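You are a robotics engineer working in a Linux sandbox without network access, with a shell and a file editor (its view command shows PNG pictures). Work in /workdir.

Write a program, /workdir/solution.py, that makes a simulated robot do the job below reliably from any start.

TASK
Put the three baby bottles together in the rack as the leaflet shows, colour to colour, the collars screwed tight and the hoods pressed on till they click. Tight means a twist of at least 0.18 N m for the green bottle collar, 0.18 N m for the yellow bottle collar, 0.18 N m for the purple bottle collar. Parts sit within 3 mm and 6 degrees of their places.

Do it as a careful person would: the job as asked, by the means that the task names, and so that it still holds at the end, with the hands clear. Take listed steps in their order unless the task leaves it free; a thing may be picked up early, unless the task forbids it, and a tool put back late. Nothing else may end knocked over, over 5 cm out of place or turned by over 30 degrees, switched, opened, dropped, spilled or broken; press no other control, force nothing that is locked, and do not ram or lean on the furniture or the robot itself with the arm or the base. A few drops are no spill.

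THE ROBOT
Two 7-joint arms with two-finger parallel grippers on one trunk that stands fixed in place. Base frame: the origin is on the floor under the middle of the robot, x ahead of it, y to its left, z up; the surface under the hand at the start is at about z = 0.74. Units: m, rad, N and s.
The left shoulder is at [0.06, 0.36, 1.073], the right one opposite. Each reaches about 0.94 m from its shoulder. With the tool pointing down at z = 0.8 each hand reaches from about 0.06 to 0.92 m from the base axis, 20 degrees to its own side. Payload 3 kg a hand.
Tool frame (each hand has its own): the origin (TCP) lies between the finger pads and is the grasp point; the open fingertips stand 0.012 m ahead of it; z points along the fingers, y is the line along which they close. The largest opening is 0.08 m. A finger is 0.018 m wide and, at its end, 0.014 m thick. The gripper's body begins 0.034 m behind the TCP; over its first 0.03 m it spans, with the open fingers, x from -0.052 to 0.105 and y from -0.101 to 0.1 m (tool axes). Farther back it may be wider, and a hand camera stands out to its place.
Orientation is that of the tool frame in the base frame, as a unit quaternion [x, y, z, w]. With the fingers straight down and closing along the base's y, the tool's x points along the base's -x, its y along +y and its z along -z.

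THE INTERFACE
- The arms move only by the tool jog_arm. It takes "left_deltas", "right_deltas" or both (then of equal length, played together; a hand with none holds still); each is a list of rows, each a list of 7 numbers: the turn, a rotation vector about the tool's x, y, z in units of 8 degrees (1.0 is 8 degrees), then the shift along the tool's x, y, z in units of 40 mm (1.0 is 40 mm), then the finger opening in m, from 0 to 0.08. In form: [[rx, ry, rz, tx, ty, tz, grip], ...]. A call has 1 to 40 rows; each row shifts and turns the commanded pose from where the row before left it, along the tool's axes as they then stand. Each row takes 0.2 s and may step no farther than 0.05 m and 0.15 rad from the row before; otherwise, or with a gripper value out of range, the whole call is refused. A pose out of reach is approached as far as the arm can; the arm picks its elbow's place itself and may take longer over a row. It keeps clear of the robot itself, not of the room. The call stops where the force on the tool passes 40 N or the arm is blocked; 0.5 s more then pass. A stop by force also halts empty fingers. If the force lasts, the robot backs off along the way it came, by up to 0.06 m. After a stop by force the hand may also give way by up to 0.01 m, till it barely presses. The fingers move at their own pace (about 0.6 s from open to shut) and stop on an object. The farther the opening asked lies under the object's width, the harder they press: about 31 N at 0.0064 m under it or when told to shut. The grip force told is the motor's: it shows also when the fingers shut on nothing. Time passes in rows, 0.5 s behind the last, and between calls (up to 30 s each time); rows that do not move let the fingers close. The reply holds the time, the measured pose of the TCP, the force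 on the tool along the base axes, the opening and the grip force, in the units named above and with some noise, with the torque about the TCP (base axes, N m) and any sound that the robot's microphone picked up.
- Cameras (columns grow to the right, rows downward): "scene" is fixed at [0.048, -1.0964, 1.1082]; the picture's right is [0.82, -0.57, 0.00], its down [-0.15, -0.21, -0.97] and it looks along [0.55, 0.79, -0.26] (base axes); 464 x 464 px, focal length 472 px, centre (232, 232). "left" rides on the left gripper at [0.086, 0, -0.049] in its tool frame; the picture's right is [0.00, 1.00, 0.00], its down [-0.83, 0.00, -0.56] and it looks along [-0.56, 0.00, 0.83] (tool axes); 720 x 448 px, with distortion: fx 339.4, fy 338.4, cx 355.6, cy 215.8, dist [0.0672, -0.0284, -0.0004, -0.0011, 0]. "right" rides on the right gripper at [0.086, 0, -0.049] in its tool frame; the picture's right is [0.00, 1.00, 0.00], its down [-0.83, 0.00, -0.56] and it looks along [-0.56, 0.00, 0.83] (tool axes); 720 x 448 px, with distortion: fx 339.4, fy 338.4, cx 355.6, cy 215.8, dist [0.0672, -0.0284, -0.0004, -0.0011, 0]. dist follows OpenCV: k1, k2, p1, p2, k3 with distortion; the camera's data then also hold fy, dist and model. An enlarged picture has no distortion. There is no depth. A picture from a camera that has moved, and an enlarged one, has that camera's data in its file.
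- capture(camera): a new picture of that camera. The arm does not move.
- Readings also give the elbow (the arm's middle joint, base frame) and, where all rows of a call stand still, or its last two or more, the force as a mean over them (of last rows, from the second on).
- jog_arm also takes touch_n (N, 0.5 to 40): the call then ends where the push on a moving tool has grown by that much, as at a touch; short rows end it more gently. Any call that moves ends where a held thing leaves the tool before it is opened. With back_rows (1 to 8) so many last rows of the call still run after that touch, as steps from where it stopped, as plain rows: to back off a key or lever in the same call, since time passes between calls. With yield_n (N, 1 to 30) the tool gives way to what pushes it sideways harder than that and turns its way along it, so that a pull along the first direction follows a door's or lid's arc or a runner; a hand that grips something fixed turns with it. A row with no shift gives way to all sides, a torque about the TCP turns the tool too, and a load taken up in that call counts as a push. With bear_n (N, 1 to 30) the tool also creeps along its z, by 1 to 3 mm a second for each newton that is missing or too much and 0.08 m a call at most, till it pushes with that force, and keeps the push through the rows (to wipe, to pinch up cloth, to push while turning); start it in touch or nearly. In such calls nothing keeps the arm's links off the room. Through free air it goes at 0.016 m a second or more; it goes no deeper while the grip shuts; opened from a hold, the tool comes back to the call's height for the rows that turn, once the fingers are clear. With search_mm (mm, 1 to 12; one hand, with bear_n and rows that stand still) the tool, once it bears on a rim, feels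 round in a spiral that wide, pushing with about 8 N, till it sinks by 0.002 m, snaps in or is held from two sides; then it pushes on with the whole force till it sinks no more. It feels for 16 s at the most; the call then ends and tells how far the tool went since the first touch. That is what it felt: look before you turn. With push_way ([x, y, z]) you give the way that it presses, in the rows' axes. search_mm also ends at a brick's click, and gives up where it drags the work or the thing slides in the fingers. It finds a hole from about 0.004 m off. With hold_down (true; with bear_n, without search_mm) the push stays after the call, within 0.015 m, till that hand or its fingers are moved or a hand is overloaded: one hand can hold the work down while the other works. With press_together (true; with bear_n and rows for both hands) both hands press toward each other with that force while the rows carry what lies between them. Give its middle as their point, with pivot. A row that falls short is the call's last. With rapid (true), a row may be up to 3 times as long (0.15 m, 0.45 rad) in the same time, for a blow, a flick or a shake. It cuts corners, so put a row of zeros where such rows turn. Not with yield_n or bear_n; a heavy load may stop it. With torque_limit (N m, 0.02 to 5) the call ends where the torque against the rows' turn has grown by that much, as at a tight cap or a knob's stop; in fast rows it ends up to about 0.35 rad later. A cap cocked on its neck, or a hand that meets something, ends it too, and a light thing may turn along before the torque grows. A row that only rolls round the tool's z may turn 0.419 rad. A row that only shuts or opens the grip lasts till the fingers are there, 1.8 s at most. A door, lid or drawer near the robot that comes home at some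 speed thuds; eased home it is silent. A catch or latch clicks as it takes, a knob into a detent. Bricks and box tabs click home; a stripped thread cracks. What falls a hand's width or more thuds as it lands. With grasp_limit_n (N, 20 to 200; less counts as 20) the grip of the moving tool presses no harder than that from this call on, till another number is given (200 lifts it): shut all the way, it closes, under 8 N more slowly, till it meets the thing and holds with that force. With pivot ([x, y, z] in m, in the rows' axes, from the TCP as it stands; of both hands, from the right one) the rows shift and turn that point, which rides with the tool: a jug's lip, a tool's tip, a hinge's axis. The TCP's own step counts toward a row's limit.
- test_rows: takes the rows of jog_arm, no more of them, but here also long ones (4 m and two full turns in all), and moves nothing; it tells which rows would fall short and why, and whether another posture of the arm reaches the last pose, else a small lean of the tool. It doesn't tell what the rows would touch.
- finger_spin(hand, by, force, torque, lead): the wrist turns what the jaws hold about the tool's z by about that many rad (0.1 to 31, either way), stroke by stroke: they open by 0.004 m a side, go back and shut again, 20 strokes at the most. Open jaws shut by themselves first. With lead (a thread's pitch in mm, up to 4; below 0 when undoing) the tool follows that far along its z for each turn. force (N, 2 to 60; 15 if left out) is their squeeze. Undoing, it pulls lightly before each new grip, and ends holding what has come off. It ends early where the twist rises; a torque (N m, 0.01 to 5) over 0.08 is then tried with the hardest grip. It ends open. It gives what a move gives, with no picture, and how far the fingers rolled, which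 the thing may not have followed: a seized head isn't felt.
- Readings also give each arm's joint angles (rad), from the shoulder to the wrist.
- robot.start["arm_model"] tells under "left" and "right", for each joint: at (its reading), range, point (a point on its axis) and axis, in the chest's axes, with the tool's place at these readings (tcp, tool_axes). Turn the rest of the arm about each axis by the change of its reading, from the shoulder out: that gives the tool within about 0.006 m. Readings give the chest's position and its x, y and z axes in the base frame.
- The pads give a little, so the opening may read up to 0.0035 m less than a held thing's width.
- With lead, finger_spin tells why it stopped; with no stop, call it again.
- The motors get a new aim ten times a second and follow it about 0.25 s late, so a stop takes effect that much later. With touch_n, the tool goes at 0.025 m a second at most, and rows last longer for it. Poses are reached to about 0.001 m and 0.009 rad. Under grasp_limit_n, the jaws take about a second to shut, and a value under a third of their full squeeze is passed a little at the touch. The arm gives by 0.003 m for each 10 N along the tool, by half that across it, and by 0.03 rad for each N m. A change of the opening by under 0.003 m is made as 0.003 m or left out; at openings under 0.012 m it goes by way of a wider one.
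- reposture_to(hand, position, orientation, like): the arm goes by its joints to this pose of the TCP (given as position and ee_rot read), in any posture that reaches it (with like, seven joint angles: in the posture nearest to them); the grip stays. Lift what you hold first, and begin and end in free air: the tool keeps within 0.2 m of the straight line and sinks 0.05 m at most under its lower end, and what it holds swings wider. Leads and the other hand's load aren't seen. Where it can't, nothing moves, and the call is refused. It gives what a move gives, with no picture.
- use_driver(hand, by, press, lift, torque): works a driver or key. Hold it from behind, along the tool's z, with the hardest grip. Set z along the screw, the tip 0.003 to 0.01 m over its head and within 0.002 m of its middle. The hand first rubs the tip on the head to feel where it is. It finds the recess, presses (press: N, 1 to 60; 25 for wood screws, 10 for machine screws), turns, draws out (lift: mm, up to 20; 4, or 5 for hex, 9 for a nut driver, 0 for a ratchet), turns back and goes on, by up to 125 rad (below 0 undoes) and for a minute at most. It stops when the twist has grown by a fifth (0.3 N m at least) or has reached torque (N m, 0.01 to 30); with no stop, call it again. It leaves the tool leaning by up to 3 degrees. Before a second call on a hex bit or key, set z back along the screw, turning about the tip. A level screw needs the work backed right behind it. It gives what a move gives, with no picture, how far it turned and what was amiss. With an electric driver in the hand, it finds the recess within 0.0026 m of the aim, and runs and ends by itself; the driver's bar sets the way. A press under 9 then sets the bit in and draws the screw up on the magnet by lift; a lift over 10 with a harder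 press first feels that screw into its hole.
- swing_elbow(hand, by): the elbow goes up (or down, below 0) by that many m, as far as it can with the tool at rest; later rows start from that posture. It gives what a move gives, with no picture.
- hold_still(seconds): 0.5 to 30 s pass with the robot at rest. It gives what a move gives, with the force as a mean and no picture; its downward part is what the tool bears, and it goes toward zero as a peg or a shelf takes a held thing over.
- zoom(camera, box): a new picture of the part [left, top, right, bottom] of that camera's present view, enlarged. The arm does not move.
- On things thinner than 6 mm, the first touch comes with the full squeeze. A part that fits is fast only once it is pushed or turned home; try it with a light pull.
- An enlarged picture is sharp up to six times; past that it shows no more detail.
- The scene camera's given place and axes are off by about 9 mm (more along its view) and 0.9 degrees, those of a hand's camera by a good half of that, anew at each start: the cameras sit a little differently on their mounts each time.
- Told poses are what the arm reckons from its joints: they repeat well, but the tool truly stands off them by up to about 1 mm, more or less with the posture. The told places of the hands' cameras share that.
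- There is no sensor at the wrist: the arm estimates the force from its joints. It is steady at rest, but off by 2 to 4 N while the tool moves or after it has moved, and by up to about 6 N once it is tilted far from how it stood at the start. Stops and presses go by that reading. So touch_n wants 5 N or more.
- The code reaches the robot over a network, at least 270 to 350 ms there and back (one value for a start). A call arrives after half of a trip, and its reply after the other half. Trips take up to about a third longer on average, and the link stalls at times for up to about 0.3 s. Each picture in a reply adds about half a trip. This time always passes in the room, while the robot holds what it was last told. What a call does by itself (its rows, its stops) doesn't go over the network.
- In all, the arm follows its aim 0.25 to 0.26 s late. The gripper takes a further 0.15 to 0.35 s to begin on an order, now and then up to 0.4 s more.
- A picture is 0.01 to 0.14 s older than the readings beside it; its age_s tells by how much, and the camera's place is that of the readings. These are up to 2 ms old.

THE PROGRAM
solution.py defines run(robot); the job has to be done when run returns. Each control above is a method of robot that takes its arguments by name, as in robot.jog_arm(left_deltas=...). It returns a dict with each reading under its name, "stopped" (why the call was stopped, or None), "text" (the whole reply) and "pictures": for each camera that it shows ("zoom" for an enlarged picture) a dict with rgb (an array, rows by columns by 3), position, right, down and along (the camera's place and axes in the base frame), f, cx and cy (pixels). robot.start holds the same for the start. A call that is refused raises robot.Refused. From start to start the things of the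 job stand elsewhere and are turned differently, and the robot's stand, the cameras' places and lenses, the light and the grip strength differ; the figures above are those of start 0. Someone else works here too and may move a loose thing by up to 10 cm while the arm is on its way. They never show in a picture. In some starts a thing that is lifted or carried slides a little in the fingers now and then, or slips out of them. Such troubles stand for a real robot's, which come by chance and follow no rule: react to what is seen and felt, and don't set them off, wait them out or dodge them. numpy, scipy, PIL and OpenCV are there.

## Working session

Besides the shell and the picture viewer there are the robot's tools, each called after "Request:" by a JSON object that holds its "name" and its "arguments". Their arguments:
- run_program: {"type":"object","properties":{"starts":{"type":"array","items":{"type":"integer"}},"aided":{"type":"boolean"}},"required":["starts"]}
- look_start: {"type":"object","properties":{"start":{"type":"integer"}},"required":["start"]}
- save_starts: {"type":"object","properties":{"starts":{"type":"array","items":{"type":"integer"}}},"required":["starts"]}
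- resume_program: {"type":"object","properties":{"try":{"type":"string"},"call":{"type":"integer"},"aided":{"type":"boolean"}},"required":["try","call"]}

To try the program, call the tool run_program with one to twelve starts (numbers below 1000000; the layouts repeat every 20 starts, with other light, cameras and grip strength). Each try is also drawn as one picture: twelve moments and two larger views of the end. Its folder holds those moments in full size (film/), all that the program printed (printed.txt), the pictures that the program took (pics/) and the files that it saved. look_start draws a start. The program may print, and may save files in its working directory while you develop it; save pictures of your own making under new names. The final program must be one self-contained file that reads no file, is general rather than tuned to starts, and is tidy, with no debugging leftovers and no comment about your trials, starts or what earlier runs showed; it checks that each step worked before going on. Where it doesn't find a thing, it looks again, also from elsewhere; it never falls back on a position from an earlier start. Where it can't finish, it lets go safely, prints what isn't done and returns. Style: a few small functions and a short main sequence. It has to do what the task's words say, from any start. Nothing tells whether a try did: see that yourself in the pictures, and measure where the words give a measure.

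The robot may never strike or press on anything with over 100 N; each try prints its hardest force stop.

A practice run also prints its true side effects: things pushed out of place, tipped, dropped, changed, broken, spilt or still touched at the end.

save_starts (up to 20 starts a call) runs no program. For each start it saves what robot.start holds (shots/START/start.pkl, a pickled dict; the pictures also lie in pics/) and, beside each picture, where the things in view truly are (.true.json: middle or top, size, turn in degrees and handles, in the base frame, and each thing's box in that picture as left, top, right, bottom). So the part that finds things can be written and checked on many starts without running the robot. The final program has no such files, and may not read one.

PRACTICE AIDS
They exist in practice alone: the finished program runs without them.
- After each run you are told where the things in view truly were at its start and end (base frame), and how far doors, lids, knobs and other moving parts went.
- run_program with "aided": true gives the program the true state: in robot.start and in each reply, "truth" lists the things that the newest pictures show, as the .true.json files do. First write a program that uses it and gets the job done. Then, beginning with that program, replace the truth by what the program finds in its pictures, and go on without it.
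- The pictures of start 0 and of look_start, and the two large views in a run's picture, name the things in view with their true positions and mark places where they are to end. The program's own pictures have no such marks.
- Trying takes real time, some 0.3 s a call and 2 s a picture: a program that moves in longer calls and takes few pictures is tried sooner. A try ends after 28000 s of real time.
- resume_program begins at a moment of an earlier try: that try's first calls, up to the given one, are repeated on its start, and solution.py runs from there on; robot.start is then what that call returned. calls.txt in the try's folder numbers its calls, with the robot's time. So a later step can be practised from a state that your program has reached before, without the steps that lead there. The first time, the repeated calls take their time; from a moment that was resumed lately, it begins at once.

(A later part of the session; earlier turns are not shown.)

```bash
cd /workdir && cat src/60_plan.py src/70_job.py
```

```text
# ---------------------------------------------------------------- ways to hold a part

@dataclass
class Handling:
    """In mm and N: where the pads take a part and how it goes on, by heights above the bottle's foot."""
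    pads: float           # height of the pads' middle on the part
    widths: tuple         # between which the jaws stop on it
    openings: tuple       # of the jaws as they come and go: roomy, and narrow
    lead: float           # height on the part of the rim that has to find its way
    entry: float          # the part's foot when that rim arrives
    seat: float           # the part's foot when it is in place
    leeway: float = 3     # by how much the hand may stop short of that
    sway: float = 0       # radius of the circles that help it past an edge
    closing: float = 0    # the opening asked to hold it
    squeeze: float = 200
    soft: bool = False
    depth: float = 3      # how far out along the fingers the pads' middle lies
    dip: float = 0        # of the loosened jaws, to get them off it


HANDLING = {"bottle": Handling(109, (32, 39), (60, 46), 0, 22, 0),
            "ring": Handling(47, (48, 53), (72, 61), 44, 74, 54, depth=1.7, dip=3),
            "straw": Handling(89.5, (9, 13), (48, 24), 73, 50, 32.5),
            "teat": Handling(13, (17, 30), (52, 44), 0, 131, 120, leeway=6, sway=1.5, closing=20.5, squeeze=20, soft=True),
            "collar": Handling(14, (40, 49), (66, 56), 0, 122, 111, leeway=1.3, sway=1.5),
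            "hood": Handling(22, (40, 49), (66, 56), 0, 124, 116, squeeze=20, soft=True)}
ORDER = list(HANDLING)
HOVER = 0.06
MOST_TILT, MOST_BANK = 55 * DEG, 20 * DEG
AWKWARD = 3  # the cost of a hold from which it pays to move the part first


@dataclass(eq=False)
class Hold:
    """The jaws on a part, and a stance in which an arm might take or leave it so."""
    cost: float
    grip: np.ndarray      # the part's pose in the tool frame
    opening: float
    widths: tuple
    fits: bool            # whether the part can go onto a bottle in this hold
    swing: float = 0      # by how much the shutting jaws turn the part into line
    part: Thing = None
    arm: Arm = None
    stance: np.ndarray = None
    sight: tuple = None   # how the camera saw the part when the jaws had shut

    def __lt__(self, other):
        return self.cost < other.cost


@cache
def hand_points(opening):
    """Points on the faces of the hand that look along the fingers."""
    half = opening / 2 / MM
    faces = [(-9, 9, half + 14, 12), (-10, 10, half + 19, -2), (-11, 11, half + 27, -16), (-19, 19, 101, -34),
             (-52, -30, 17, -45), (75, 110, 13, -49), (30, 75, 6, -68), (-45, 45, 100, -108), (-80, 80, 80, -170)]
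    return np.vstack([box(np.linspace(x0, x1, int((x1 - x0) / cell) + 2), np.linspace(-y, y, int(2 * y / cell) + 2), (z,))
                      for x0, x1, y, z in faces for cell in [6 if z > -60 else 20]])


def upright_tilt(grip):
    """The tilt of the tool at which a held part stands upright."""
    return np.arctan2(-grip[0, 2], -grip[2, 2])


def lowered(kind, grip, tilt, spot=(0, 0), yaw=0.0):
    """The stance in which a held part touches the table at a spot."""
    held = Thing(kind, None, tool_pose(stance_at((0, 0, 0), yaw, tilt)) @ grip)
    return stance_at((*(spot - held.middle()[:2]), TABLE - held.corners()[:, 2].min()), yaw, tilt)


def put_down_tilts(kind, grip):
    """The tool's tilt at which a held part rests on the table the usual way, and the nearest that the hand has room for."""
    ideal = min((wrapped(upright_tilt(grip) + sign * RESTS[kind][0][1] * DEG) for sign in (-1, 1)), key=abs)
    for tilt in np.linspace(np.clip(ideal, -MOST_TILT, MOST_TILT), 0, 15):
        if moved(tool_pose(lowered(kind, grip, tilt)), hand_points(0.02))[:, 2].min() > TABLE + 2.5 * MM:
            break
    return ideal, tilt


@dataclass
class Pads:
    """In mm and degrees: one place for the pads on a part."""
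    point: tuple          # between them, on the part
    depth: float          # how far out along the fingers that lies
    openings: tuple
    widths: tuple
    cost: float = 0
    fits: bool = False
    swing: float = 0
    spins: tuple = tuple(np.arange(0, 360, 7.5))  # the turns about the part's axis that will do


def pad_places(kind, slant):
    """Where the pads can take a part with the fingers at a slant to its axis."""
    handling, angle = HANDLING[kind], slant * DEG
    usual = Pads((0, 0, handling.pads), handling.depth, handling.openings, handling.widths, 0.2 * (slant != 0), slant == 0)
    if kind == "straw":
        if abs(slant) < 85:
            knob = handling.pads + 12 * np.cos(angle) + 9 * abs(np.sin(angle))
            yield replace(usual, point=(0, 0, knob), depth=0, cost=abs(slant - 40) * DEG, fits=abs(slant) <= 50)
        for height, swing in product((44, 30, 22), (0, -35, 35, -60, 60)) if abs(slant) >= 60 else ():
            if height + abs(swing) < 85:
                openings = (abs(swing) * 0.8 + 8,) if swing else (36, 18)
                yield Pads((0, 0, height), 9, openings, (4, 8), 1.5 - height / 88 + abs(swing) / 35, swing=swing)
    elif kind == "ring":
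        for skew in (0, -15, 15, -30, 30) if abs(slant) <= 45 else ():
            yield replace(usual, cost=abs(skew) / 30, spins=(skew, skew + 180))
        for side, spin in product((-1, 1), (-90, 90)) if abs(slant) >= 60 else ():
            yield Pads((side * 49, -6 * np.sign(spin * slant), 22), 3, (24, 18), (3.5, 9), spins=(spin,))
    elif kind != "bottle" or abs(slant) <= 95:
        yield usual
        if abs(slant) > 45:
            yield replace(usual, depth=8, cost=0.8)


@cache
def holds_on(kind):
    """All ways to hold a kind of part, and for each the tool's pose in the part's frame."""
    holds = []
    for slant in range(-180, 180, 5):
        for pads in pad_places(kind, slant):
            hand, point = shift(z=pads.depth * MM) @ turn(y=slant * DEG - np.pi), shift(*np.multiply(pads.point, -MM))
            grips = [hand @ turn(z=-spin * DEG) @ point for spin in pads.spins]
            ideal, tilt = put_down_tilts(kind, grips[0])
            cost = pads.cost + 0.3 * abs(tilt) + ((ideal - tilt) / (30 * DEG)) ** 2
            holds += [Hold(cost + extra, grip, opening * MM, pads.widths, pads.fits, pads.swing * DEG)
                      for grip in grips for opening, extra in zip(pads.openings, (0, 0.4))]
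    return holds, np.linalg.inv([hold.grip for hold in holds])


# ---------------------------------------------------------------- room for the hand

MARGINS = np.array([3, 6, 10, 16, 25]) * MM


class Relief:
    """Height map of some things on the table, widened by each of the MARGINS."""
    CELL, CORNER, SIZE = 2.5 * MM, np.array([-0.05, -1.2]), (560, 960)

    def __init__(self, things):
        self.top = np.zeros(self.SIZE, np.float32)
        pieces = [moved(thing.pose, piece) for thing in things for _, group in SHAPES[thing.kind] for piece in group]
        for piece in sorted(pieces, key=lambda piece: piece[:, 2].max()):
            outline = cv2.convexHull(np.column_stack(self.cells(piece)[::-1]))
            cv2.fillConvexPoly(self.top, outline, float(piece[:, 2].max()))
        sizes = 2 * np.round(MARGINS / self.CELL).astype(int) + 1
        self.widened = [np.maximum(TABLE + min(margin / 4, 2 * MM), min(margin, 8 * MM) +
                                   cv2.dilate(self.top, cv2.getStructuringElement(cv2.MORPH_ELLIPSE, (size, size))))
                        for margin, size in zip(MARGINS, sizes)]

    def cells(self, points):
        cells = np.round((points[:, :2] - self.CORNER) / self.CELL)
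        return tuple(np.clip(cells, 0, np.subtract(self.SIZE, 1)).astype(np.int32).T)

    def depth(self, points):
        """How deep points dip into the widest relief; below 0 if they are clear of it."""
        return np.max(self.widened[-1][self.cells(points)] - points[:, 2])

    def has_room(self, thing):
        """Whether a thing on the table stays well clear of all else."""
        return self.widened[3][self.cells(thing.corners())].max() < TABLE + 5 * MM

    def clearance(self, stance, opening):
        """The widest margin that the hand keeps at a stance, and on its way straight down to it."""
        points = moved(tool_pose(stance), hand_points(opening))
        cells = self.cells(points)
        return next((margin for margin, top in zip(MARGINS[::-1], self.widened[::-1]) if np.all(top[cells] < points[:, 2])), 0)


def ranked(holds, relief):
    """Of holds in the order of their cost, those that the arm reaches clear of the relief, the best first."""
    rated = []
    for hold in holds:
        while rated and rated[0].cost < hold.cost + 0.2 + 8 * MM / MARGINS[-1]:
            yield heapq.heappop(rated)
        clearance = relief.clearance(hold.stance, hold.opening)
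        for turns in (-1, 0, 1) if clearance else ():
            stance = np.array([*hold.stance[:3], wrapped(hold.stance[3]) + 2 * np.pi * turns, *hold.stance[4:]])
            strain = hold.arm.strain(stance)
            if strain < np.inf and hold.arm.strain(stance + UP * HOVER) < np.inf:
                heapq.heappush(rated, replace(hold, cost=hold.cost + strain + 8 * MM / clearance, stance=stance))
    yield from sorted(rated)


def swung(tools, angles):
    """Tool poses, each turned by an angle about the vertical through its fingertips."""
    turns, tips = np.tile(np.eye(4), (len(tools), 1, 1)), tools @ [0, 0, 9 * MM, 1]
    turns[:, :3, :3] = Rotation.from_rotvec(np.outer(angles, [0, 0, 1])).as_matrix()
    turns[:, :, 3] += tips - np.einsum("nij,nj->ni", turns, tips)
    return turns @ tools


def grasps(arm, part, relief, to_fit=False, tried=()):
    """The holds in which an arm can take a part, the best first. Those like a tool pose already tried come late."""
    holds, tools = holds_on(part.kind)
    tools = swung(part.pose @ tools, [hold.swing for hold in holds])
    slope, bank = np.arccos(np.clip(-tools[:, 2, 2], -1, 1)), np.arcsin(np.clip(abs(tools[:, 2, 1]), 0, 1))
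    costs = [hold.cost for hold in holds] + 0.5 * slope + 3 * bank
    for old in tried:
        alike = (tools[:, :3, 1] @ old[:3, 1]) ** 2 + ramp(tools[:, :3, 2] @ old[:3, 2], np.cos(20 * DEG), 1)
        costs += 0.7 * alike * (np.linalg.norm(tools[:, :3, 3] - old[:3, 3], axis=1) < 0.012)
    possible = (slope < MOST_TILT + DEG) & (bank < MOST_BANK)
    possible &= [not to_fit or (hold.fits and not part.askew) for hold in holds]
    roomy = (k for k in np.argsort(costs)
             if possible[k] and (not holds[k].swing or relief.has_room(replace(part, pose=tools[k] @ holds[k].grip))))
    return ranked((replace(holds[k], cost=costs[k], part=part, arm=arm, stance=stance_of(tools[k])) for k in roomy), relief)


def first_in_reach(*rankings):
    """The best hold whose stance the robot finds no fault with, or None."""
    failed = []
    for hold in heapq.merge(*rankings):
        if len(failed) < 15 and all(np.linalg.norm((hold.stance - old) * [10, 10, 10, 1, 1, 1]) > 0.2 for old in failed):
            if hold.arm.reaches(hold.stance + UP * 2 * HOVER, hold.stance):
                return hold
            failed.append(hold.stance)
    return None


# ---------------------------------------------------------------- the table and what is on it

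class Bench:
    """What is known about the table, and the moves that depend on it."""

    def __init__(self, robot):
        self.arms = [Arm(robot, name) for name in ("left", "right")]
        self.fitter = self.rack = self.safe_area = None
        self.fixtures, self.loose, self.seats, self.tight = [], [], {}, set()
        self.stacks = {colour: [] for colour in COLOURS}
        self.tried = []        # tool poses at which the present part has been taken or missed
        self.last_seen = None  # where a part has just gone missing
        self.sweeps = 0        # searches of the whole table that were in vain

    def parts(self):
        return self.loose + [part for stack in self.stacks.values() for part in stack]

    def things(self):
        return self.fixtures + self.parts()

    def missing(self):
        return list((Counter(PARTS) - Counter((part.kind, part.colour) for part in self.parts())).elements())

    def progress(self, colour):
        """How many steps are done on a bottle; screwing the collar counts as half a step."""
        return len(self.stacks[colour]) - 0.5 * (len(self.stacks[colour]) == 5 and colour not in self.tight)

    def lose(self, part):
        self.loose.remove(part)
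        self.last_seen = part.middle()[:2]

    def under(self, part):
        """The colour of the place in the rack that a part is over, if any."""
        return next((colour for colour, seat in self.seats.items()
                     if np.linalg.norm((part.middle() - seat[:3, 3])[:2]) < 0.015), None)

    def move_seat(self, colour, change):
        self.seats[colour] = change @ self.seats[colour]
        for part in self.stacks[colour]:
            part.pose = change @ part.pose

    def relief(self, without):
        """The relief without one part, and without the bottle that it is over."""
        left_out = [without] + self.stacks.get(self.under(without), [])
        return Relief([thing for thing in self.things() if thing not in left_out])

    def finished_bottles(self):
        """The room that the bottles will take up in the rack."""
        return [Thing(kind, colour, seat @ shift(z=HANDLING[kind].seat * MM) @ turn(z=np.pi / 2))
                for colour, seat in self.seats.items() for kind in ("bottle", "ring", "hood")]

    def park(self, but=None):
        for arm in self.arms:
            if arm is not but and np.linalg.norm(arm.stance() - arm.home) > 0.05:
                self.travel(arm, arm.home)

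    def travel(self, arm, goal):
        """Go to a stance over the top of everything on the way, with the other arm out of the way."""
        if goal is not arm.home:
            self.park(but=arm)
        start, points, load = arm.stance(), hand_points(WIDE_OPEN), arm.hold and arm.hold.part
        if load:
            points = np.vstack([points, Thing(load.kind, None, arm.hold.grip).corners()])
        relief = Relief([thing for thing in self.things() if thing is not load])
        floor = max([TABLE] + [part.top() for part in self.loose if not load])
        path = np.linspace(start, goal, 3 * int(np.linalg.norm((goal - start) * [1, 1, 0, 0.1, 0.1, 0.1]) / 0.042) + 4)
        hands = [moved(tool_pose(stance), points) for stance in path]
        rises = [max(0, relief.depth(hand) + 0.012, floor - hand[:, 2].min() + 0.012) for hand in hands]
        heights = maximum_filter1d(path[:, 2] + rises, 7)
        path[:, 2] = np.minimum(np.maximum.accumulate(heights), np.maximum.accumulate(heights[::-1])[::-1])
        arm.move(*path[::3], goal)

    def look_from_above(self, arm, place, yaw):
        stance = stance_at((place[0] - 0.1 * np.cos(yaw), place[1] - 0.1 * np.sin(yaw), HIGH), yaw, -15 * DEG)
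        for _ in range(12):
            stance[3] = np.clip(stance[3], *arm.yaw_range(stance) + [0.3, -0.3])
            if arm.strain(stance) > 0.4:
                stance[:2] += 0.15 * (arm.shoulder[:2] + [0.45, 0] - stance[:2])
        with suppress(FellShort):
            self.travel(arm, stance)
        if not arm.hold and arm.opening < WIDE_OPEN:
            arm.open(WIDE_OPEN)
        view = arm.look()
        if arm.hold:
            view.hide(arm.hold.part)
        return view

    def look_round(self, arm, place):
        """Three pictures of a place from above, from new sides after each search in vain."""
        ahead = heading(place[:2] - arm.shoulder[:2]) + wrapped(self.sweeps * 25 * DEG, 70 * DEG)
        return [self.look_from_above(arm, place, ahead + angle * DEG) for angle in (70, 0, -70)]

    def fit_all(self, views, reaches, doubt=0.01):
        """Find how the cameras sit on their mounts, along with the places of all that they show."""
        unknowns = {thing: freedom(thing, doubt) for thing in self.things() if thing.kind != "leaflet"}
        fit(views, {**unknowns, **{view.eye: (None, MOUNT_SPREAD) for view in views}}, reaches)

    def find_rack(self, views):
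        for spread in (0, 0.3, 0.55):
            for arm in self.arms:
                views.append(self.look_from_above(arm, (0.6, arm.side * (0.08 + spread)), 0))
            rack, score = find_fixture("rack", views, [])
            if score > 0.4:
                return rack
        raise Trouble("the rack is nowhere to be seen")

    def survey(self):
        """Find the rack, the other fixtures and the parts."""
        for arm in self.arms:
            arm.move(arm.stance() + UP * max(0, HIGH - arm.stance()[2]))
        views = []
        centre = self.find_rack(views).middle()
        self.fitter = min(self.arms, key=lambda arm: np.linalg.norm(arm.shoulder - centre))
        for arm in sorted(self.arms, key=lambda arm: arm is self.fitter):
            for ahead, aside, yaw in ((-0.03, 0.36, 0), (0.1, 0.36, -80), (0.05, 0.33, 70)):
                views.append(self.look_from_above(arm, centre[:2] + [ahead, arm.side * aside], arm.side * yaw * DEG))
        self.take_stock(views)
        if self.missing():
            self.search(lambda: not self.missing())
        self.safe_area = cv2.convexHull(np.float32([thing.middle()[:2] for thing in self.things()]))

    def take_stock(self, views):
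        for kind in FIXTURES:
            fixture, score = find_fixture(kind, views, self.fixtures)
            if score > 0.3 or kind == "rack":
                self.fixtures.append(fixture)
        self.rack = self.fixtures[0]
        for sure, any_way in ((0.75, False), (0.7, False), (0.55, False), (0.6, True)):
            self.fit_all(views, (8, 5, 3))
            for arm in self.arms:
                arm.eye.blur = 17
            self.loose += find_parts(self.missing(), views, self.things(), sure, any_way)
        self.fit_all(views, (3, 2))

    def study_rack(self):
        """From close above the rack, refine the fitter's camera and tell each hole's colour by its tag."""
        arm, views, centre = self.fitter, [], self.rack.middle()
        low, high = arm.yaw_range(centre)
        for yaw in np.linspace(low + 0.15, high - 0.15, 4):
            with suppress(FellShort):
                self.travel(arm, stance_at((*centre[:2], TABLE + 0.2), yaw))
            views.append(arm.look())

        def tag_score(choice):
            tags = moved(choice[0], box((-43,), HOLES, (30,)))
            return sum(view.sample(view.paint[colour] * view.open, view.project(tag[None, None])[0]).item()
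                       for view in views for tag, colour in zip(tags, choice[1]))

        self.rack.pose, colours = max(product(either_way(self.rack), permutations(COLOURS)), key=tag_score)
        if tag_score((self.rack.pose, colours)) < 4:
            raise Trouble("the rack's tags can't be read")
        self.fit_all(views, (8, 4, 2), doubt=2 * MM)
        arm.eye.blur = 9
        self.seats = {colour: self.rack.pose @ shift(0, y * MM, 8 * MM) for colour, y in zip(colours, HOLES)}

    def follow_rack(self):
        """Look for the rack again, in case it has been moved with all that is in it."""
        rack, score = find_fixture("rack", self.look_round(self.fitter, self.rack.middle()), [])
        pose = max(either_way(rack), key=lambda pose: pose[:3, 0] @ self.rack.pose[:3, 0])
        if score > 0.3 and np.abs(rack.corners().mean(axis=0) - self.rack.corners().mean(axis=0)).max() > 4 * MM:
            for colour in COLOURS:
                self.move_seat(colour, pose @ np.linalg.inv(self.rack.pose))
            self.rack.pose = pose

    def review(self, views, sure=0.8, any_way=False):
        """Follow up parts that are missing or have been moved."""
        gone = [part for part in self.loose if absent(part, views)]
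        wanted = self.missing() + [(part.kind, part.colour) for part in (gone if any_way else self.loose)]
        for new in find_parts(wanted, views, [thing for thing in self.things() if thing not in gone], sure, any_way):
            twins = [part for part in self.loose if (part.kind, part.colour) == (new.kind, new.colour)
                     and (part.askew or np.linalg.norm(part.middle() - new.middle()) < 0.14)]
            if (new.kind, new.colour) in self.missing():
                self.loose.append(new)
            elif twins:
                twin = min(twins, key=lambda part: (part not in gone, np.linalg.norm(part.middle() - new.middle())))
                twin.pose, twin.askew = new.pose, new.askew

    def search(self, found):
        """Look for missing parts from above until found(): where one was last seen, then all over the table."""
        centre = self.rack.middle()[:2]
        places = [] if self.last_seen is None else [self.last_seen]
        places += sorted((centre + offset for offset in ((-0.15, 0), (-0.1, -0.45), (0.15, -0.4), (0.15, 0.4), (-0.1, 0.4))),
                         key=lambda place: np.linalg.norm(place - (places + [centre])[0]))
        for place in places:
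            arm = min(self.arms, key=lambda arm: np.linalg.norm(arm.shoulder[:2] - place) - 0.15 * (arm is self.fitter))
            self.review(self.look_round(arm, place), max(0.55, 0.72 - 0.09 * self.sweeps), any_way=True)
            if found():
                self.last_seen, self.sweeps = None, 0
                return
        self.sweeps += 1
```

```bash
cd /workdir && cat src/80_steps.py src/90_main.py
```

```text
# ---------------------------------------------------------------- taking parts and putting them down

def follow(part, view):
    """Refine the place of a resting part; tells whether it is still about there."""
    seen = replace(part)
    fit([view], {seen: freedom(seen)}, (14, 8, 4, 2))
    LOG("follow", seen, view)
    if agreement(seen, [view]) < 0.45 or np.linalg.norm(seen.middle() - part.middle()) > 0.012:
        return False
    part.pose = shift(z=max(0, TABLE - seen.corners()[:, 2].min())) @ seen.pose if part.askew else seen.pose
    return True


def sight(arm, view, grip, spread):
    """The held part's pose in the tool frame as a picture makes it look, and how well the picture bears it out."""
    seen = replace(arm.hold.part, pose=arm.tool() @ grip)
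    fit([view], {seen: (arm.tool(), np.multiply(spread, [MM, MM, MM, DEG, DEG, DEG]))}, (20, 12, 6, 3, 2))
    LOG("sight", seen, view)
    return np.linalg.inv(arm.tool()) @ seen.pose, view.support(seen)[0]


def check_grip(arm, view):
    """Follow any slide of the held part in the fingers since they shut."""
    hold, slanted = arm.hold, abs(upright_tilt(arm.hold.grip)) > 10 * DEG
    before, sharpness = hold.sight
    now, support = sight(arm, view, before, (2 * slanted, 0, 4, 0, 3 * slanted, 0))
    slid, lead = now @ np.linalg.inv(before) @ hold.grip, [0, 0, HANDLING[hold.part.kind].lead * MM]
    LOG("grip", arm, slid, hold.grip, support, sharpness)
    if support > 0.5 * sharpness and np.linalg.norm(moved(slid, lead) - moved(hold.grip, lead)) > 1.3 * MM:
        hold.grip, hold.part.pose = slid, arm.tool() @ slid


def take(bench, hold):
    """From just above a part, go down and shut the jaws on it."""
    arm, handling = hold.arm, HANDLING[hold.part.kind]
    bench.tried.append(tool_pose(hold.stance))
    arm.move(hold.stance + UP * (HOVER - 0.015))
    for above in (8 * MM, 0):
        if not arm.nudge(hold.stance[:3] + [0, 0, above] - arm.read("position"), step=5 * MM, touch_n=9):
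            arm.ease_off()
            break
    arrived = arm.read("position")[2] < hold.stance[2] + 2.5 * MM
    width = arm.shut(handling.closing * MM, handling.squeeze) if arrived else 0
    LOG("picked", hold, arm)
    if not hold.widths[0] < width < hold.widths[1]:
        arm.let_go(hold.opening)
        bench.lose(hold.part)
        raise Trouble(f"the jaws didn't get hold of the {hold.part}")
    miss = np.linalg.inv(arm.tool()) @ tool_pose(hold.stance)
    arm.hold = replace(hold, grip=shift(miss[0, 3], 0, miss[2, 3]) @ turn(y=miss[0, 2]) @ hold.grip)


def pick(bench, hold):
    """Look at a part from just above its hold, take it and lift it."""
    arm, part, expected = hold.arm, hold.part, hold.part.pose
    arm.opening = hold.opening
    bench.travel(arm, hold.stance + UP * HOVER)
    view = arm.look()
    if not follow(part, view):
        bench.lose(part)
    bench.review([view])
    stance = stance_of(part.pose @ np.linalg.inv(expected) @ tool_pose(hold.stance), hold.stance[3])
    if part not in bench.loose or np.linalg.norm(stance[:3] - hold.stance[:3]) > 0.015:
        raise Trouble(f"the {part} isn't where it was")
    if not bench.relief(without=part).clearance(stance + UP * 1.5 * MM, hold.opening):
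        bench.tried.append(tool_pose(stance))
        raise Trouble(f"something is in the way of the {part}")
    take(bench, replace(hold, stance=stance))
    if hold.fits and arm is bench.fitter and not HANDLING[part.kind].soft:
        arm.hold.sight = sight(arm, arm.look(), arm.hold.grip, (2, 0.5, 3, 0.5, 3, part.kind == "ring"))
    arm.nudge([0, 0, 0.025], step=0.01)


def free_spots(bench, relief, arm):
    """Places among the things on the table, with room around them, that this arm and the fitter reach; the best first."""
    room = cv2.distanceTransform((relief.top == 0).astype(np.uint8), cv2.DIST_L2, 5) * relief.CELL
    spots = np.array(list(product(np.arange(0.3, 0.9, 0.02), np.arange(-0.8, 0.8, 0.02))))
    inside = np.array([cv2.pointPolygonTest(bench.safe_area, tuple(spot), True) for spot in spots])
    spans = np.array([np.linalg.norm(spots - each.shoulder[:2], axis=1) for each in (arm, bench.fitter)])
    cost = 0.15 * np.sum(ramp(abs(spans - 0.52), 0.13, 0.43), axis=0) - np.minimum(room[relief.cells(spots)], 0.1)
    cost += 0.02 * np.linalg.norm(spots - bench.rack.middle()[:2], axis=1) + 0.02 * ramp(inside, 0.04, 0) + (inside < -0.005)
    for _ in range(12):
        best = spots[cost.argmin()]
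        cost[np.linalg.norm(spots - best, axis=1) < 0.05] = np.inf
        yield best


def at_rest(hold, spot, yaw):
    """A held part as it will lie or stand once it has been let go at a spot."""
    ideal = put_down_tilts(hold.part.kind, hold.grip)[0]
    return replace(hold.part, askew=False, pose=tool_pose(lowered(hold.part.kind, hold.grip, ideal, spot, yaw)) @ hold.grip)


def ways_to_put_down(bench, hold):
    """Stances in which to leave a held part so that the fitter can take it as it needs, the best first."""
    kind, ways = hold.part.kind, []
    relief = Relief([thing for thing in bench.things() if thing is not hold.part] + bench.finished_bottles())
    tilt = put_down_tilts(kind, hold.grip)[1]
    for count, spot in enumerate(free_spots(bench, relief, hold.arm)):
        stances = [lowered(kind, hold.grip, tilt, spot, yaw) for yaw in np.arange(0, 360, 30) * DEG]
        for way in ranked([replace(hold, cost=0.1 * count, stance=stance) for stance in stances], relief):
            placed = at_rest(hold, spot, way.stance[3])
            if relief.has_room(placed):
                ways.append(way)
                way.cost += next((then.cost for then in grasps(bench.fitter, placed, relief, True)), 10)
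                if kind not in ("ring", "straw"):
                    break
        if count >= 4 and any(way.cost < 10 for way in ways):
            break
    return sorted(ways)


def put_down(bench, arm):
    """Leave the held part on the table, or else where it was taken, and see that it stays behind."""
    hold, part = arm.hold, arm.hold.part
    stance = (first_in_reach(ways_to_put_down(bench, hold)) or hold).stance
    bench.travel(arm, stance + UP * 0.015)
    arm.nudge(stance[:3] - [0, 0, 2.5 * MM] - arm.read("position"), step=2.5 * MM, touch_n=6)
    LOG("passed", hold, arm)
    arm.let_go(hold.opening, HANDLING[part.kind].dip * MM)
    part.pose, part.askew = at_rest(hold, part.middle()[:2], stance[3]).pose, False
    view = arm.look()
    if not follow(part, view):
        if arm.shut(squeeze=20):
            arm.hold = hold
            raise Trouble(f"the {part} clings to a finger")
        bench.lose(part)
        bench.review([view])


def pass_over(bench, parts):
    """Put one of some parts where the fitter can take it as it needs, or else a neighbour that is in the way."""
    def distance(other):
        return min(np.linalg.norm(other.middle() - part.middle()) for part in parts)

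    bench.park()
    neighbours = sorted((other for other in bench.loose if 0 < distance(other) < 0.15), key=distance)
    for group in [parts] + [[other] for other in neighbours]:
        hold = first_in_reach(*(grasps(arm, part, bench.relief(without=part), False, bench.tried)
                                for part in group for arm in bench.arms))
        if hold:
            pick(bench, hold)
            return put_down(bench, hold.arm)
    raise Trouble(f"there is no way to take the {parts[0]}")


def make_room(bench):
    """Move those parts away from the rack that will be much harder to get at once it is full."""
    def least_cost(part, others):
        relief = Relief(others)
        return next((hold.cost for hold in heapq.merge(*(grasps(arm, part, relief) for arm in bench.arms))), np.inf)

    for part in list(bench.loose):
        beside = abs(moved(np.linalg.inv(bench.rack.pose), part.middle()))
        if part.kind != "bottle" and part in bench.loose and np.all(beside[:2] < (0.14, 0.3)) and not bench.under(part):
            later = [other for other in bench.loose if other is not part and ORDER.index(other.kind) >= ORDER.index(part.kind)]
            then = least_cost(part, bench.fixtures + bench.finished_bottles() + later)
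            if then > 1.8 and then > 1 + least_cost(part, [thing for thing in bench.things() if thing is not part]):
                pass_over(bench, [part])


# ---------------------------------------------------------------- fitting parts

def fitting_stance(hold, seat, foot, yaw):
    """The stance with the held part upright over a seat, its foot so many mm above the bottle's."""
    lead, stance = HANDLING[hold.part.kind].lead, stance_at((0, 0, 0), yaw, upright_tilt(hold.grip))
    stance[:3] = moved(seat, [0, 0, (foot + lead) * MM]) - moved(tool_pose(stance) @ hold.grip, [0, 0, lead * MM])
    return stance


def fitting_yaws(bench, hold):
    if hold.part.kind != "ring":
        return np.arange(0, 360, 15) * DEG
    handles = heading((tool_pose(np.zeros(6)) @ hold.grip)[:3, 0])
    return heading(bench.rack.pose[:3, 1]) - handles + np.array([0, np.pi])


def upright_on(seat, part, foot):
    """The pose of a part upright over a seat and turned as it is, its foot so many mm above the bottle's."""
    return shift(*moved(seat, [0, 0, foot * MM])) @ turn(z=heading(part.pose[:3, 0]))


def way_to(part, seat, foot):
    """The shift that brings a part over a seat, its foot so many mm above the bottle's."""
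    lead = HANDLING[part.kind].lead
    return moved(seat, [0, 0, (foot + lead) * MM]) - moved(part.pose, [0, 0, lead * MM])


def aim(bench, colour, view):
    """Bring a bottle's place up to date by what shows on top of it, or by the rack; tells whether that is as expected."""
    stack = bench.stacks[colour]
    mark = [bench.rack, *(part for part in stack if part.kind in ("bottle", "straw", "teat"))][-1]
    seen = replace(mark, kind="capped teat" if len(stack) > 4 else "seated straw" if len(stack) == 3 else mark.kind)
    fit([view], {seen: (shift(*mark.middle()), np.array([4 * MM, 4 * MM, 0, 0, 0, 0]))}, (14, 8, 4, 2))
    support, share = view.support(seen)
    LOG("aim", replace(seen, kind=mark.kind), view, (seen.pose - mark.pose)[:3, 3], support, share)
    expected = support > (0.18 if mark.kind == "bottle" else 0.5)
    if expected and share > 0.55 and mark is not bench.rack:
        bench.move_seat(colour, seen.pose @ np.linalg.inv(mark.pose))
    return share < 0.2 or (expected and np.linalg.norm(seen.pose - mark.pose) < (3 if mark is bench.rack else 9) * MM)


def line_up(arm, seat):
    """Bring the held part to just above where it meets the bottle."""
    part = arm.hold.part
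    for above, step in ((7, 5 * MM), (3.5, 2 * MM)):
        if not arm.nudge(way_to(part, seat, HANDLING[part.kind].entry + above), step, touch_n=9):
            break
    LOG("entry", part, arm, way_to(part, seat, HANDLING[part.kind].entry))


def insert(arm, seat):
    """Lower the held part into its place, in small circles where it tends to catch; tells whether it got there."""
    part, handling = arm.hold.part, HANDLING[arm.hold.part.kind]
    for sway in (handling.sway, handling.sway, 2.2, 2.2):
        way = way_to(part, seat, handling.seat - 3)
        heights = np.linspace(0, way[2], int(np.clip(-way[2] / MM / (0.45 if sway else 2.5), 2, 39)) + 1)[1:]
        radii, angles = sway * MM * ramp(heights - way[2], 4 * MM, 6.5 * MM), np.arange(len(heights)) * 60 * DEG
        path = np.column_stack([way[0] + radii * np.cos(angles), way[1] + radii * np.sin(angles), heights])
        arm.slide(np.diff(path, axis=0, prepend=0), touch_n=10)
        LOG("depth", part, arm, way_to(part, seat, handling.seat))
        if way_to(part, seat, handling.seat)[2] > -handling.leeway * MM:
            return True
        if way_to(part, seat, handling.seat - 3)[2] - way[2] < 2 * MM:
            line_up(arm, seat)
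    return False


def press_on(arm):
    """Press the held hood down, harder and harder; tells whether it clicked."""
    arm.clicked = False
    arm.nudge([0, 0, -0.018], step=2 * MM, touch_n=6)
    for push in (22, 26, 30):
        if not arm.clicked:
            arm.wait(8, bear_n=push, grasp_limit_n=push)
    for _ in range(3):
        if not arm.clicked:
            arm.nudge([0, 0, -1.2 * MM])
    return arm.clicked


def inspect(bench, part, colour, view):
    """Measure a part just fitted, and by it the bottle's axis; tells whether the part sits in its place."""
    seen = replace(part)
    fit([view], {seen: (part.pose, np.array([MM, MM, 0, 0, 0, (part.kind == "ring") * 5 * DEG]))}, (8, 4, 2))
    off = (seen.pose - part.pose)[:3, 3]
    LOG("inspect", seen, view, off)
    support = view.support(seen)[0]
    sits = support > 0.25 and np.linalg.norm(off) < (4 if part.kind == "straw" else 2.5) * MM
    if part.kind not in ("ring", "straw") and (sits or support > 0.7):
        bench.move_seat(colour, shift(*off * 0.7))
    if sits:
        part.pose = upright_on(bench.seats[colour], seen, HANDLING[part.kind].seat)
    return sits


def settle(bench, colour):
    """Fit the part that the fitter holds right over a bottle, let go and see that it sits.

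    A collar or a hood may have taken hold of the bottle, so it is never carried away again."""
    arm, seat, home = bench.fitter, bench.seats[colour], False
    hold, part, handling = arm.hold, arm.hold.part, HANDLING[arm.hold.part.kind]
    with suppress(Dropped):
        line_up(arm, seat)
        home = press_on(arm) if part.kind == "hood" else insert(arm, seat)
        if not home and part.kind not in ("collar", "hood"):
            arm.nudge(way_to(part, seat, handling.entry + 15) * [0, 0, 1])
            raise Trouble(f"the {part} doesn't go into its place")
        if not home and part.kind == "collar":
            arm.nudge(way_to(part, seat, handling.seat), step=2 * MM, touch_n=6)
    bench.tried.append(arm.tool())
    arm.let_go(hold.opening, handling.dip * MM)
    part.pose = upright_on(seat, part, handling.seat)
    if not (home and (inspect(bench, part, colour, arm.look()) or part.kind == "hood")):
        raise Trouble(f"the {part} doesn't sit in its place")
    bench.loose.remove(part)
    bench.stacks[colour].append(part)
    bench.tried.clear()


def put_on(bench, colour):
    """Carry the part in the fitter's hand to a bottle, take aim and fit it."""
    arm, stack = bench.fitter, bench.stacks[colour]
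    hold, handling = arm.hold, HANDLING[arm.hold.part.kind]
    for last_look in (False, True):
        seat, relief = bench.seats[colour], Relief([thing for thing in bench.things() if thing not in stack + [hold.part]])
        stances = [fitting_stance(hold, seat, handling.seat, yaw) for yaw in fitting_yaws(bench, hold)]
        way = first_in_reach(ranked([replace(hold, cost=0, stance=stance) for stance in stances], relief))
        if not way:
            raise Trouble(f"the {hold.part} can't be brought to the rack in this hold")
        over = (max(thing.top() for thing in stack + [bench.rack]) - seat[2, 3]) / MM + 22
        over -= handling.lead if hold.part.kind == "ring" else 0
        bench.travel(arm, fitting_stance(hold, seat, over, way.stance[3]))
        view = arm.look()
        if hold.sight and not last_look:
            check_grip(arm, view)
        view.hide(hold.part)
        if aim(bench, colour, view) or last_look:
            break
        bench.follow_rack()
    arm.move(fitting_stance(hold, bench.seats[colour], over - 10, way.stance[3]))
    settle(bench, colour)


# ---------------------------------------------------------------- screwing

ENOUGH_TWIST = 0.3  # N m, well over what is asked
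TIGHT_FOOT, COLLAR_OPENING = 104 * MM, 0.058


def unseat_collar(bench, colour, reason):
    """Count a collar as lying loose on its bottle, so that it is taken and seated anew."""
    collar = bench.stacks[colour].pop()
    collar.pose = upright_on(bench.seats[colour], collar, HANDLING["collar"].seat)
    bench.loose.append(collar)
    raise Trouble(f"the {collar} {reason}")


def reach_collar(bench, colour, turning):
    """Bring the open jaws round the upper step of a collar, with room in the wrist to turn so far; tells the room."""
    arm, collar = bench.fitter, bench.stacks[colour][-1]
    place = np.array([*bench.seats[colour][:2, 3], collar.pose[2, 3] + 26.5 * MM])
    low, high = arm.yaw_range(place)
    stance = stance_at(place, min(high, max(arm.stance()[3], low + turning)))
    if np.linalg.norm(arm.stance()[:3] - place) > 0.015:
        arm.opening = COLLAR_OPENING
        bench.travel(arm, stance + UP * 0.045)
    else:
        arm.roll(arm.stance()[3] - stance[3])
    arm.move(stance + UP * 2 * MM)
    arm.nudge(place - arm.read("position"), step=2 * MM)
    return arm.stance()[3] - low


def grip_collar(bench, colour):
    if not 39 < bench.fitter.shut() < 49:
        bench.fitter.let_go(COLLAR_OPENING)
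        unseat_collar(bench, colour, "can't be gripped to turn it")


def thread_left(bench, colour):
    return bench.stacks[colour][-1].pose[2, 3] - bench.seats[colour][2, 3] - TIGHT_FOOT


def end_stroke(bench, colour):
    """Tell the collar's height by the fingertips that bear on its skirt, and let go."""
    collar = bench.stacks[colour][-1]
    sunk = collar.pose[2, 3] + 25 * MM - bench.fitter.read("position")[2]
    collar.pose[2, 3] -= np.clip(sunk, 0, thread_left(bench, colour))
    bench.fitter.release(COLLAR_OPENING)


def run_down(bench, colour):
    """One stroke of the wrist, with the bottle pressed into the rack to hold it."""
    arm, room = bench.fitter, reach_collar(bench, colour, 2 * np.pi)
    grip_collar(bench, colour)
    for _ in range(4):
        arm.bear_down(18)
        arm.roll(room / 4)
    LOG("stroke", colour, arm, arm.stance()[3] + room, [], thread_left(bench, colour) / MM)
    end_stroke(bench, colour)


def final_twist(bench, colour, side):
    """Turn a collar on in small steps, pressing the bottle ever harder down and to one side of its hole.

    Tells whether the collar has borne enough twist."""
    arm, aside, twists = bench.fitter, side * bench.rack.pose[:3, 1] * 0.5 * MM, [0.0]
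    room = reach_collar(bench, colour, 2 * np.pi) - 40 * DEG
    idle = np.mean([arm.twist(5 * DEG), arm.twist(5 * DEG)])
    grip_collar(bench, colour)
    before = arm.stance()[3]
    while np.mean(twists[-2:]) < ENOUGH_TWIST and len(twists) * 32 * DEG < room:
        arm.bear_down(min(20 + 2 * len(twists), 28))
        arm.nudge(aside)
        twists.append(arm.twist(8 * DEG) - idle)
        LOG("twist", "idle %.2f: %.2f" % (idle, twists[-1]), arm.read("position") * 1000, arm.read("ft_force"))
    arm.nudge(-aside * (len(twists) - 1))
    LOG("stroke", colour, arm, before, twists[-2:], thread_left(bench, colour) / MM)
    end_stroke(bench, colour)
    return np.mean(twists[-2:]) >= ENOUGH_TWIST


def screw_tight(bench, colour):
    """Turn a collar down its thread and tight."""
    for _ in range(5):
        if thread_left(bench, colour) > MM:
            run_down(bench, colour)
    side = (-1) ** len(bench.tight)
    tight = final_twist(bench, colour, side) or final_twist(bench, colour, -side)
    if thread_left(bench, colour) > 2 * MM:
        unseat_collar(bench, colour, "doesn't go down its thread")
    if not tight:
        raise Trouble(f"the {colour} collar doesn't get tight")


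def handle_angle(bench, colour):
    """By how much the handles of a bottle are turned off the rack's length, anticlockwise; its collar has to be down."""
    arm, ring = bench.fitter, bench.stacks[colour][1]
    bench.travel(arm, stance_at(moved(bench.seats[colour], [0, 0, 0.2]), arm.stance()[3]))
    view = arm.look()
    if not aim(bench, colour, view):
        unseat_collar(bench, colour, "hasn't gone down its thread")
    poses = [bench.seats[colour] @ shift(z=HANDLING["ring"].seat * MM) @ turn(z=yaw) for yaw in np.arange(0, 180, 6) * DEG]
    ring.pose = max(poses, key=lambda pose: np.sum(view.edges(replace(ring, pose=pose), 6)[3]))
    fit([view], {ring: (ring.pose, np.array([MM, MM, 0, 0, 0, 5 * DEG]))}, (8, 4, 2))
    LOG("handles", ring, view)
    return wrapped(heading(ring.pose[:3, 0]) - heading(bench.rack.pose[:3, 1]), np.pi)


def align_handles(bench, colour):
    """Turn the whole bottle by its collar, in the tightening sense, until the handles lie along the rack."""
    for _ in range(4):
        angle = handle_angle(bench, colour)
        if abs(angle) < 2.5 * DEG:
            return
        reach_collar(bench, colour, angle % np.pi + 40 * DEG)
        grip_collar(bench, colour)
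        bench.fitter.roll(angle % np.pi - 0.5 * DEG, step=0.2)
        bench.fitter.let_go(COLLAR_OPENING)
    raise Trouble(f"the handles of the {colour} bottle don't lie along the rack")


# ---------------------------------------------------------------- the job

def free_hands(bench):
    """Put down whatever is still held."""
    for arm in bench.arms:
        if arm.hold and arm.grips():
            put_down(bench, arm)
        elif arm.hold:
            bench.lose(arm.hold.part)
            arm.open(arm.hold.opening)
        arm.ease_off()


def add_part(bench, kind, colour):
    """Fit a part to a bottle, or else bring it to where the fitter can take it as it needs."""
    def candidates():
        return [part for part in bench.loose if part.kind == kind and part.colour in (colour, "blue", "beige")]

    if not candidates():
        bench.search(candidates)
    if not candidates():
        raise Trouble(f"no {kind} for the {colour} bottle is to be seen")
    arm, seat = bench.fitter, bench.seats[colour]
    perched = [part for part in candidates() if bench.under(part) == colour and part.lean() < 30 * DEG]
    for part in perched:
        part.pose, part.askew = upright_on(seat, part, -way_to(part, seat, 0)[2] / MM), False
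    bench.park(but=arm)
    hold = first_in_reach(*(grasps(arm, part, bench.relief(without=part), True, bench.tried)
                            for part in perched or candidates()))
    if not hold or (not perched and (len(bench.tried) % 4 == 3 or (hold.cost > AWKWARD and not bench.tried))):
        pass_over(bench, candidates())
    elif perched:
        arm.opening = hold.opening
        bench.travel(arm, hold.stance + UP * HOVER)
        take(bench, hold)
        settle(bench, colour)
    else:
        pick(bench, hold)
        put_on(bench, colour)


def advance(bench, colour):
    """Set right what has gone wrong before, then get on with the next step of the leaflet for one bottle."""
    free_hands(bench)
    if bench.missing() and bench.last_seen is not None and not bench.sweeps:
        bench.search(lambda: not bench.missing())
    done = bench.progress(colour)
    if done < 2:
        make_room(bench)
    if done == 4.5:
        screw_tight(bench, colour)
        align_handles(bench, colour)
        bench.tight.add(colour)
    else:
        add_part(bench, ORDER[int(done)], colour)


def assemble(bench):
    """Take each step on all three bottles before the next; screw a collar as soon as it is on."""
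    tries = Counter()
    while steps := [step for step in ((bench.progress(colour), colour) for colour in COLOURS)
                    if step[0] < len(ORDER) and tries[step] < 14]:
        step = min(steps, key=lambda step: (int(step[0]), tries[step] // 5))
        tries[step] += 1
        try:
            advance(bench, step[1])
        except Trouble as trouble:
            print(f"Trouble: {trouble}")


def run(robot):
    bench = Bench(robot)
    LOG("start", bench)
    try:
        bench.survey()
        bench.study_rack()
        LOG("survey", bench)
        assemble(bench)
    except (Trouble, robot.Refused) as trouble:
        print(f"Trouble: {trouble}")
    for step in (free_hands, free_hands, Bench.park):
        with suppress(Trouble, robot.Refused):
            step(bench)
    for colour in COLOURS:
        if bench.progress(colour) < len(ORDER):
            print(f"Not done: the {colour} bottle, from its {ORDER[int(bench.progress(colour))]} on")
```

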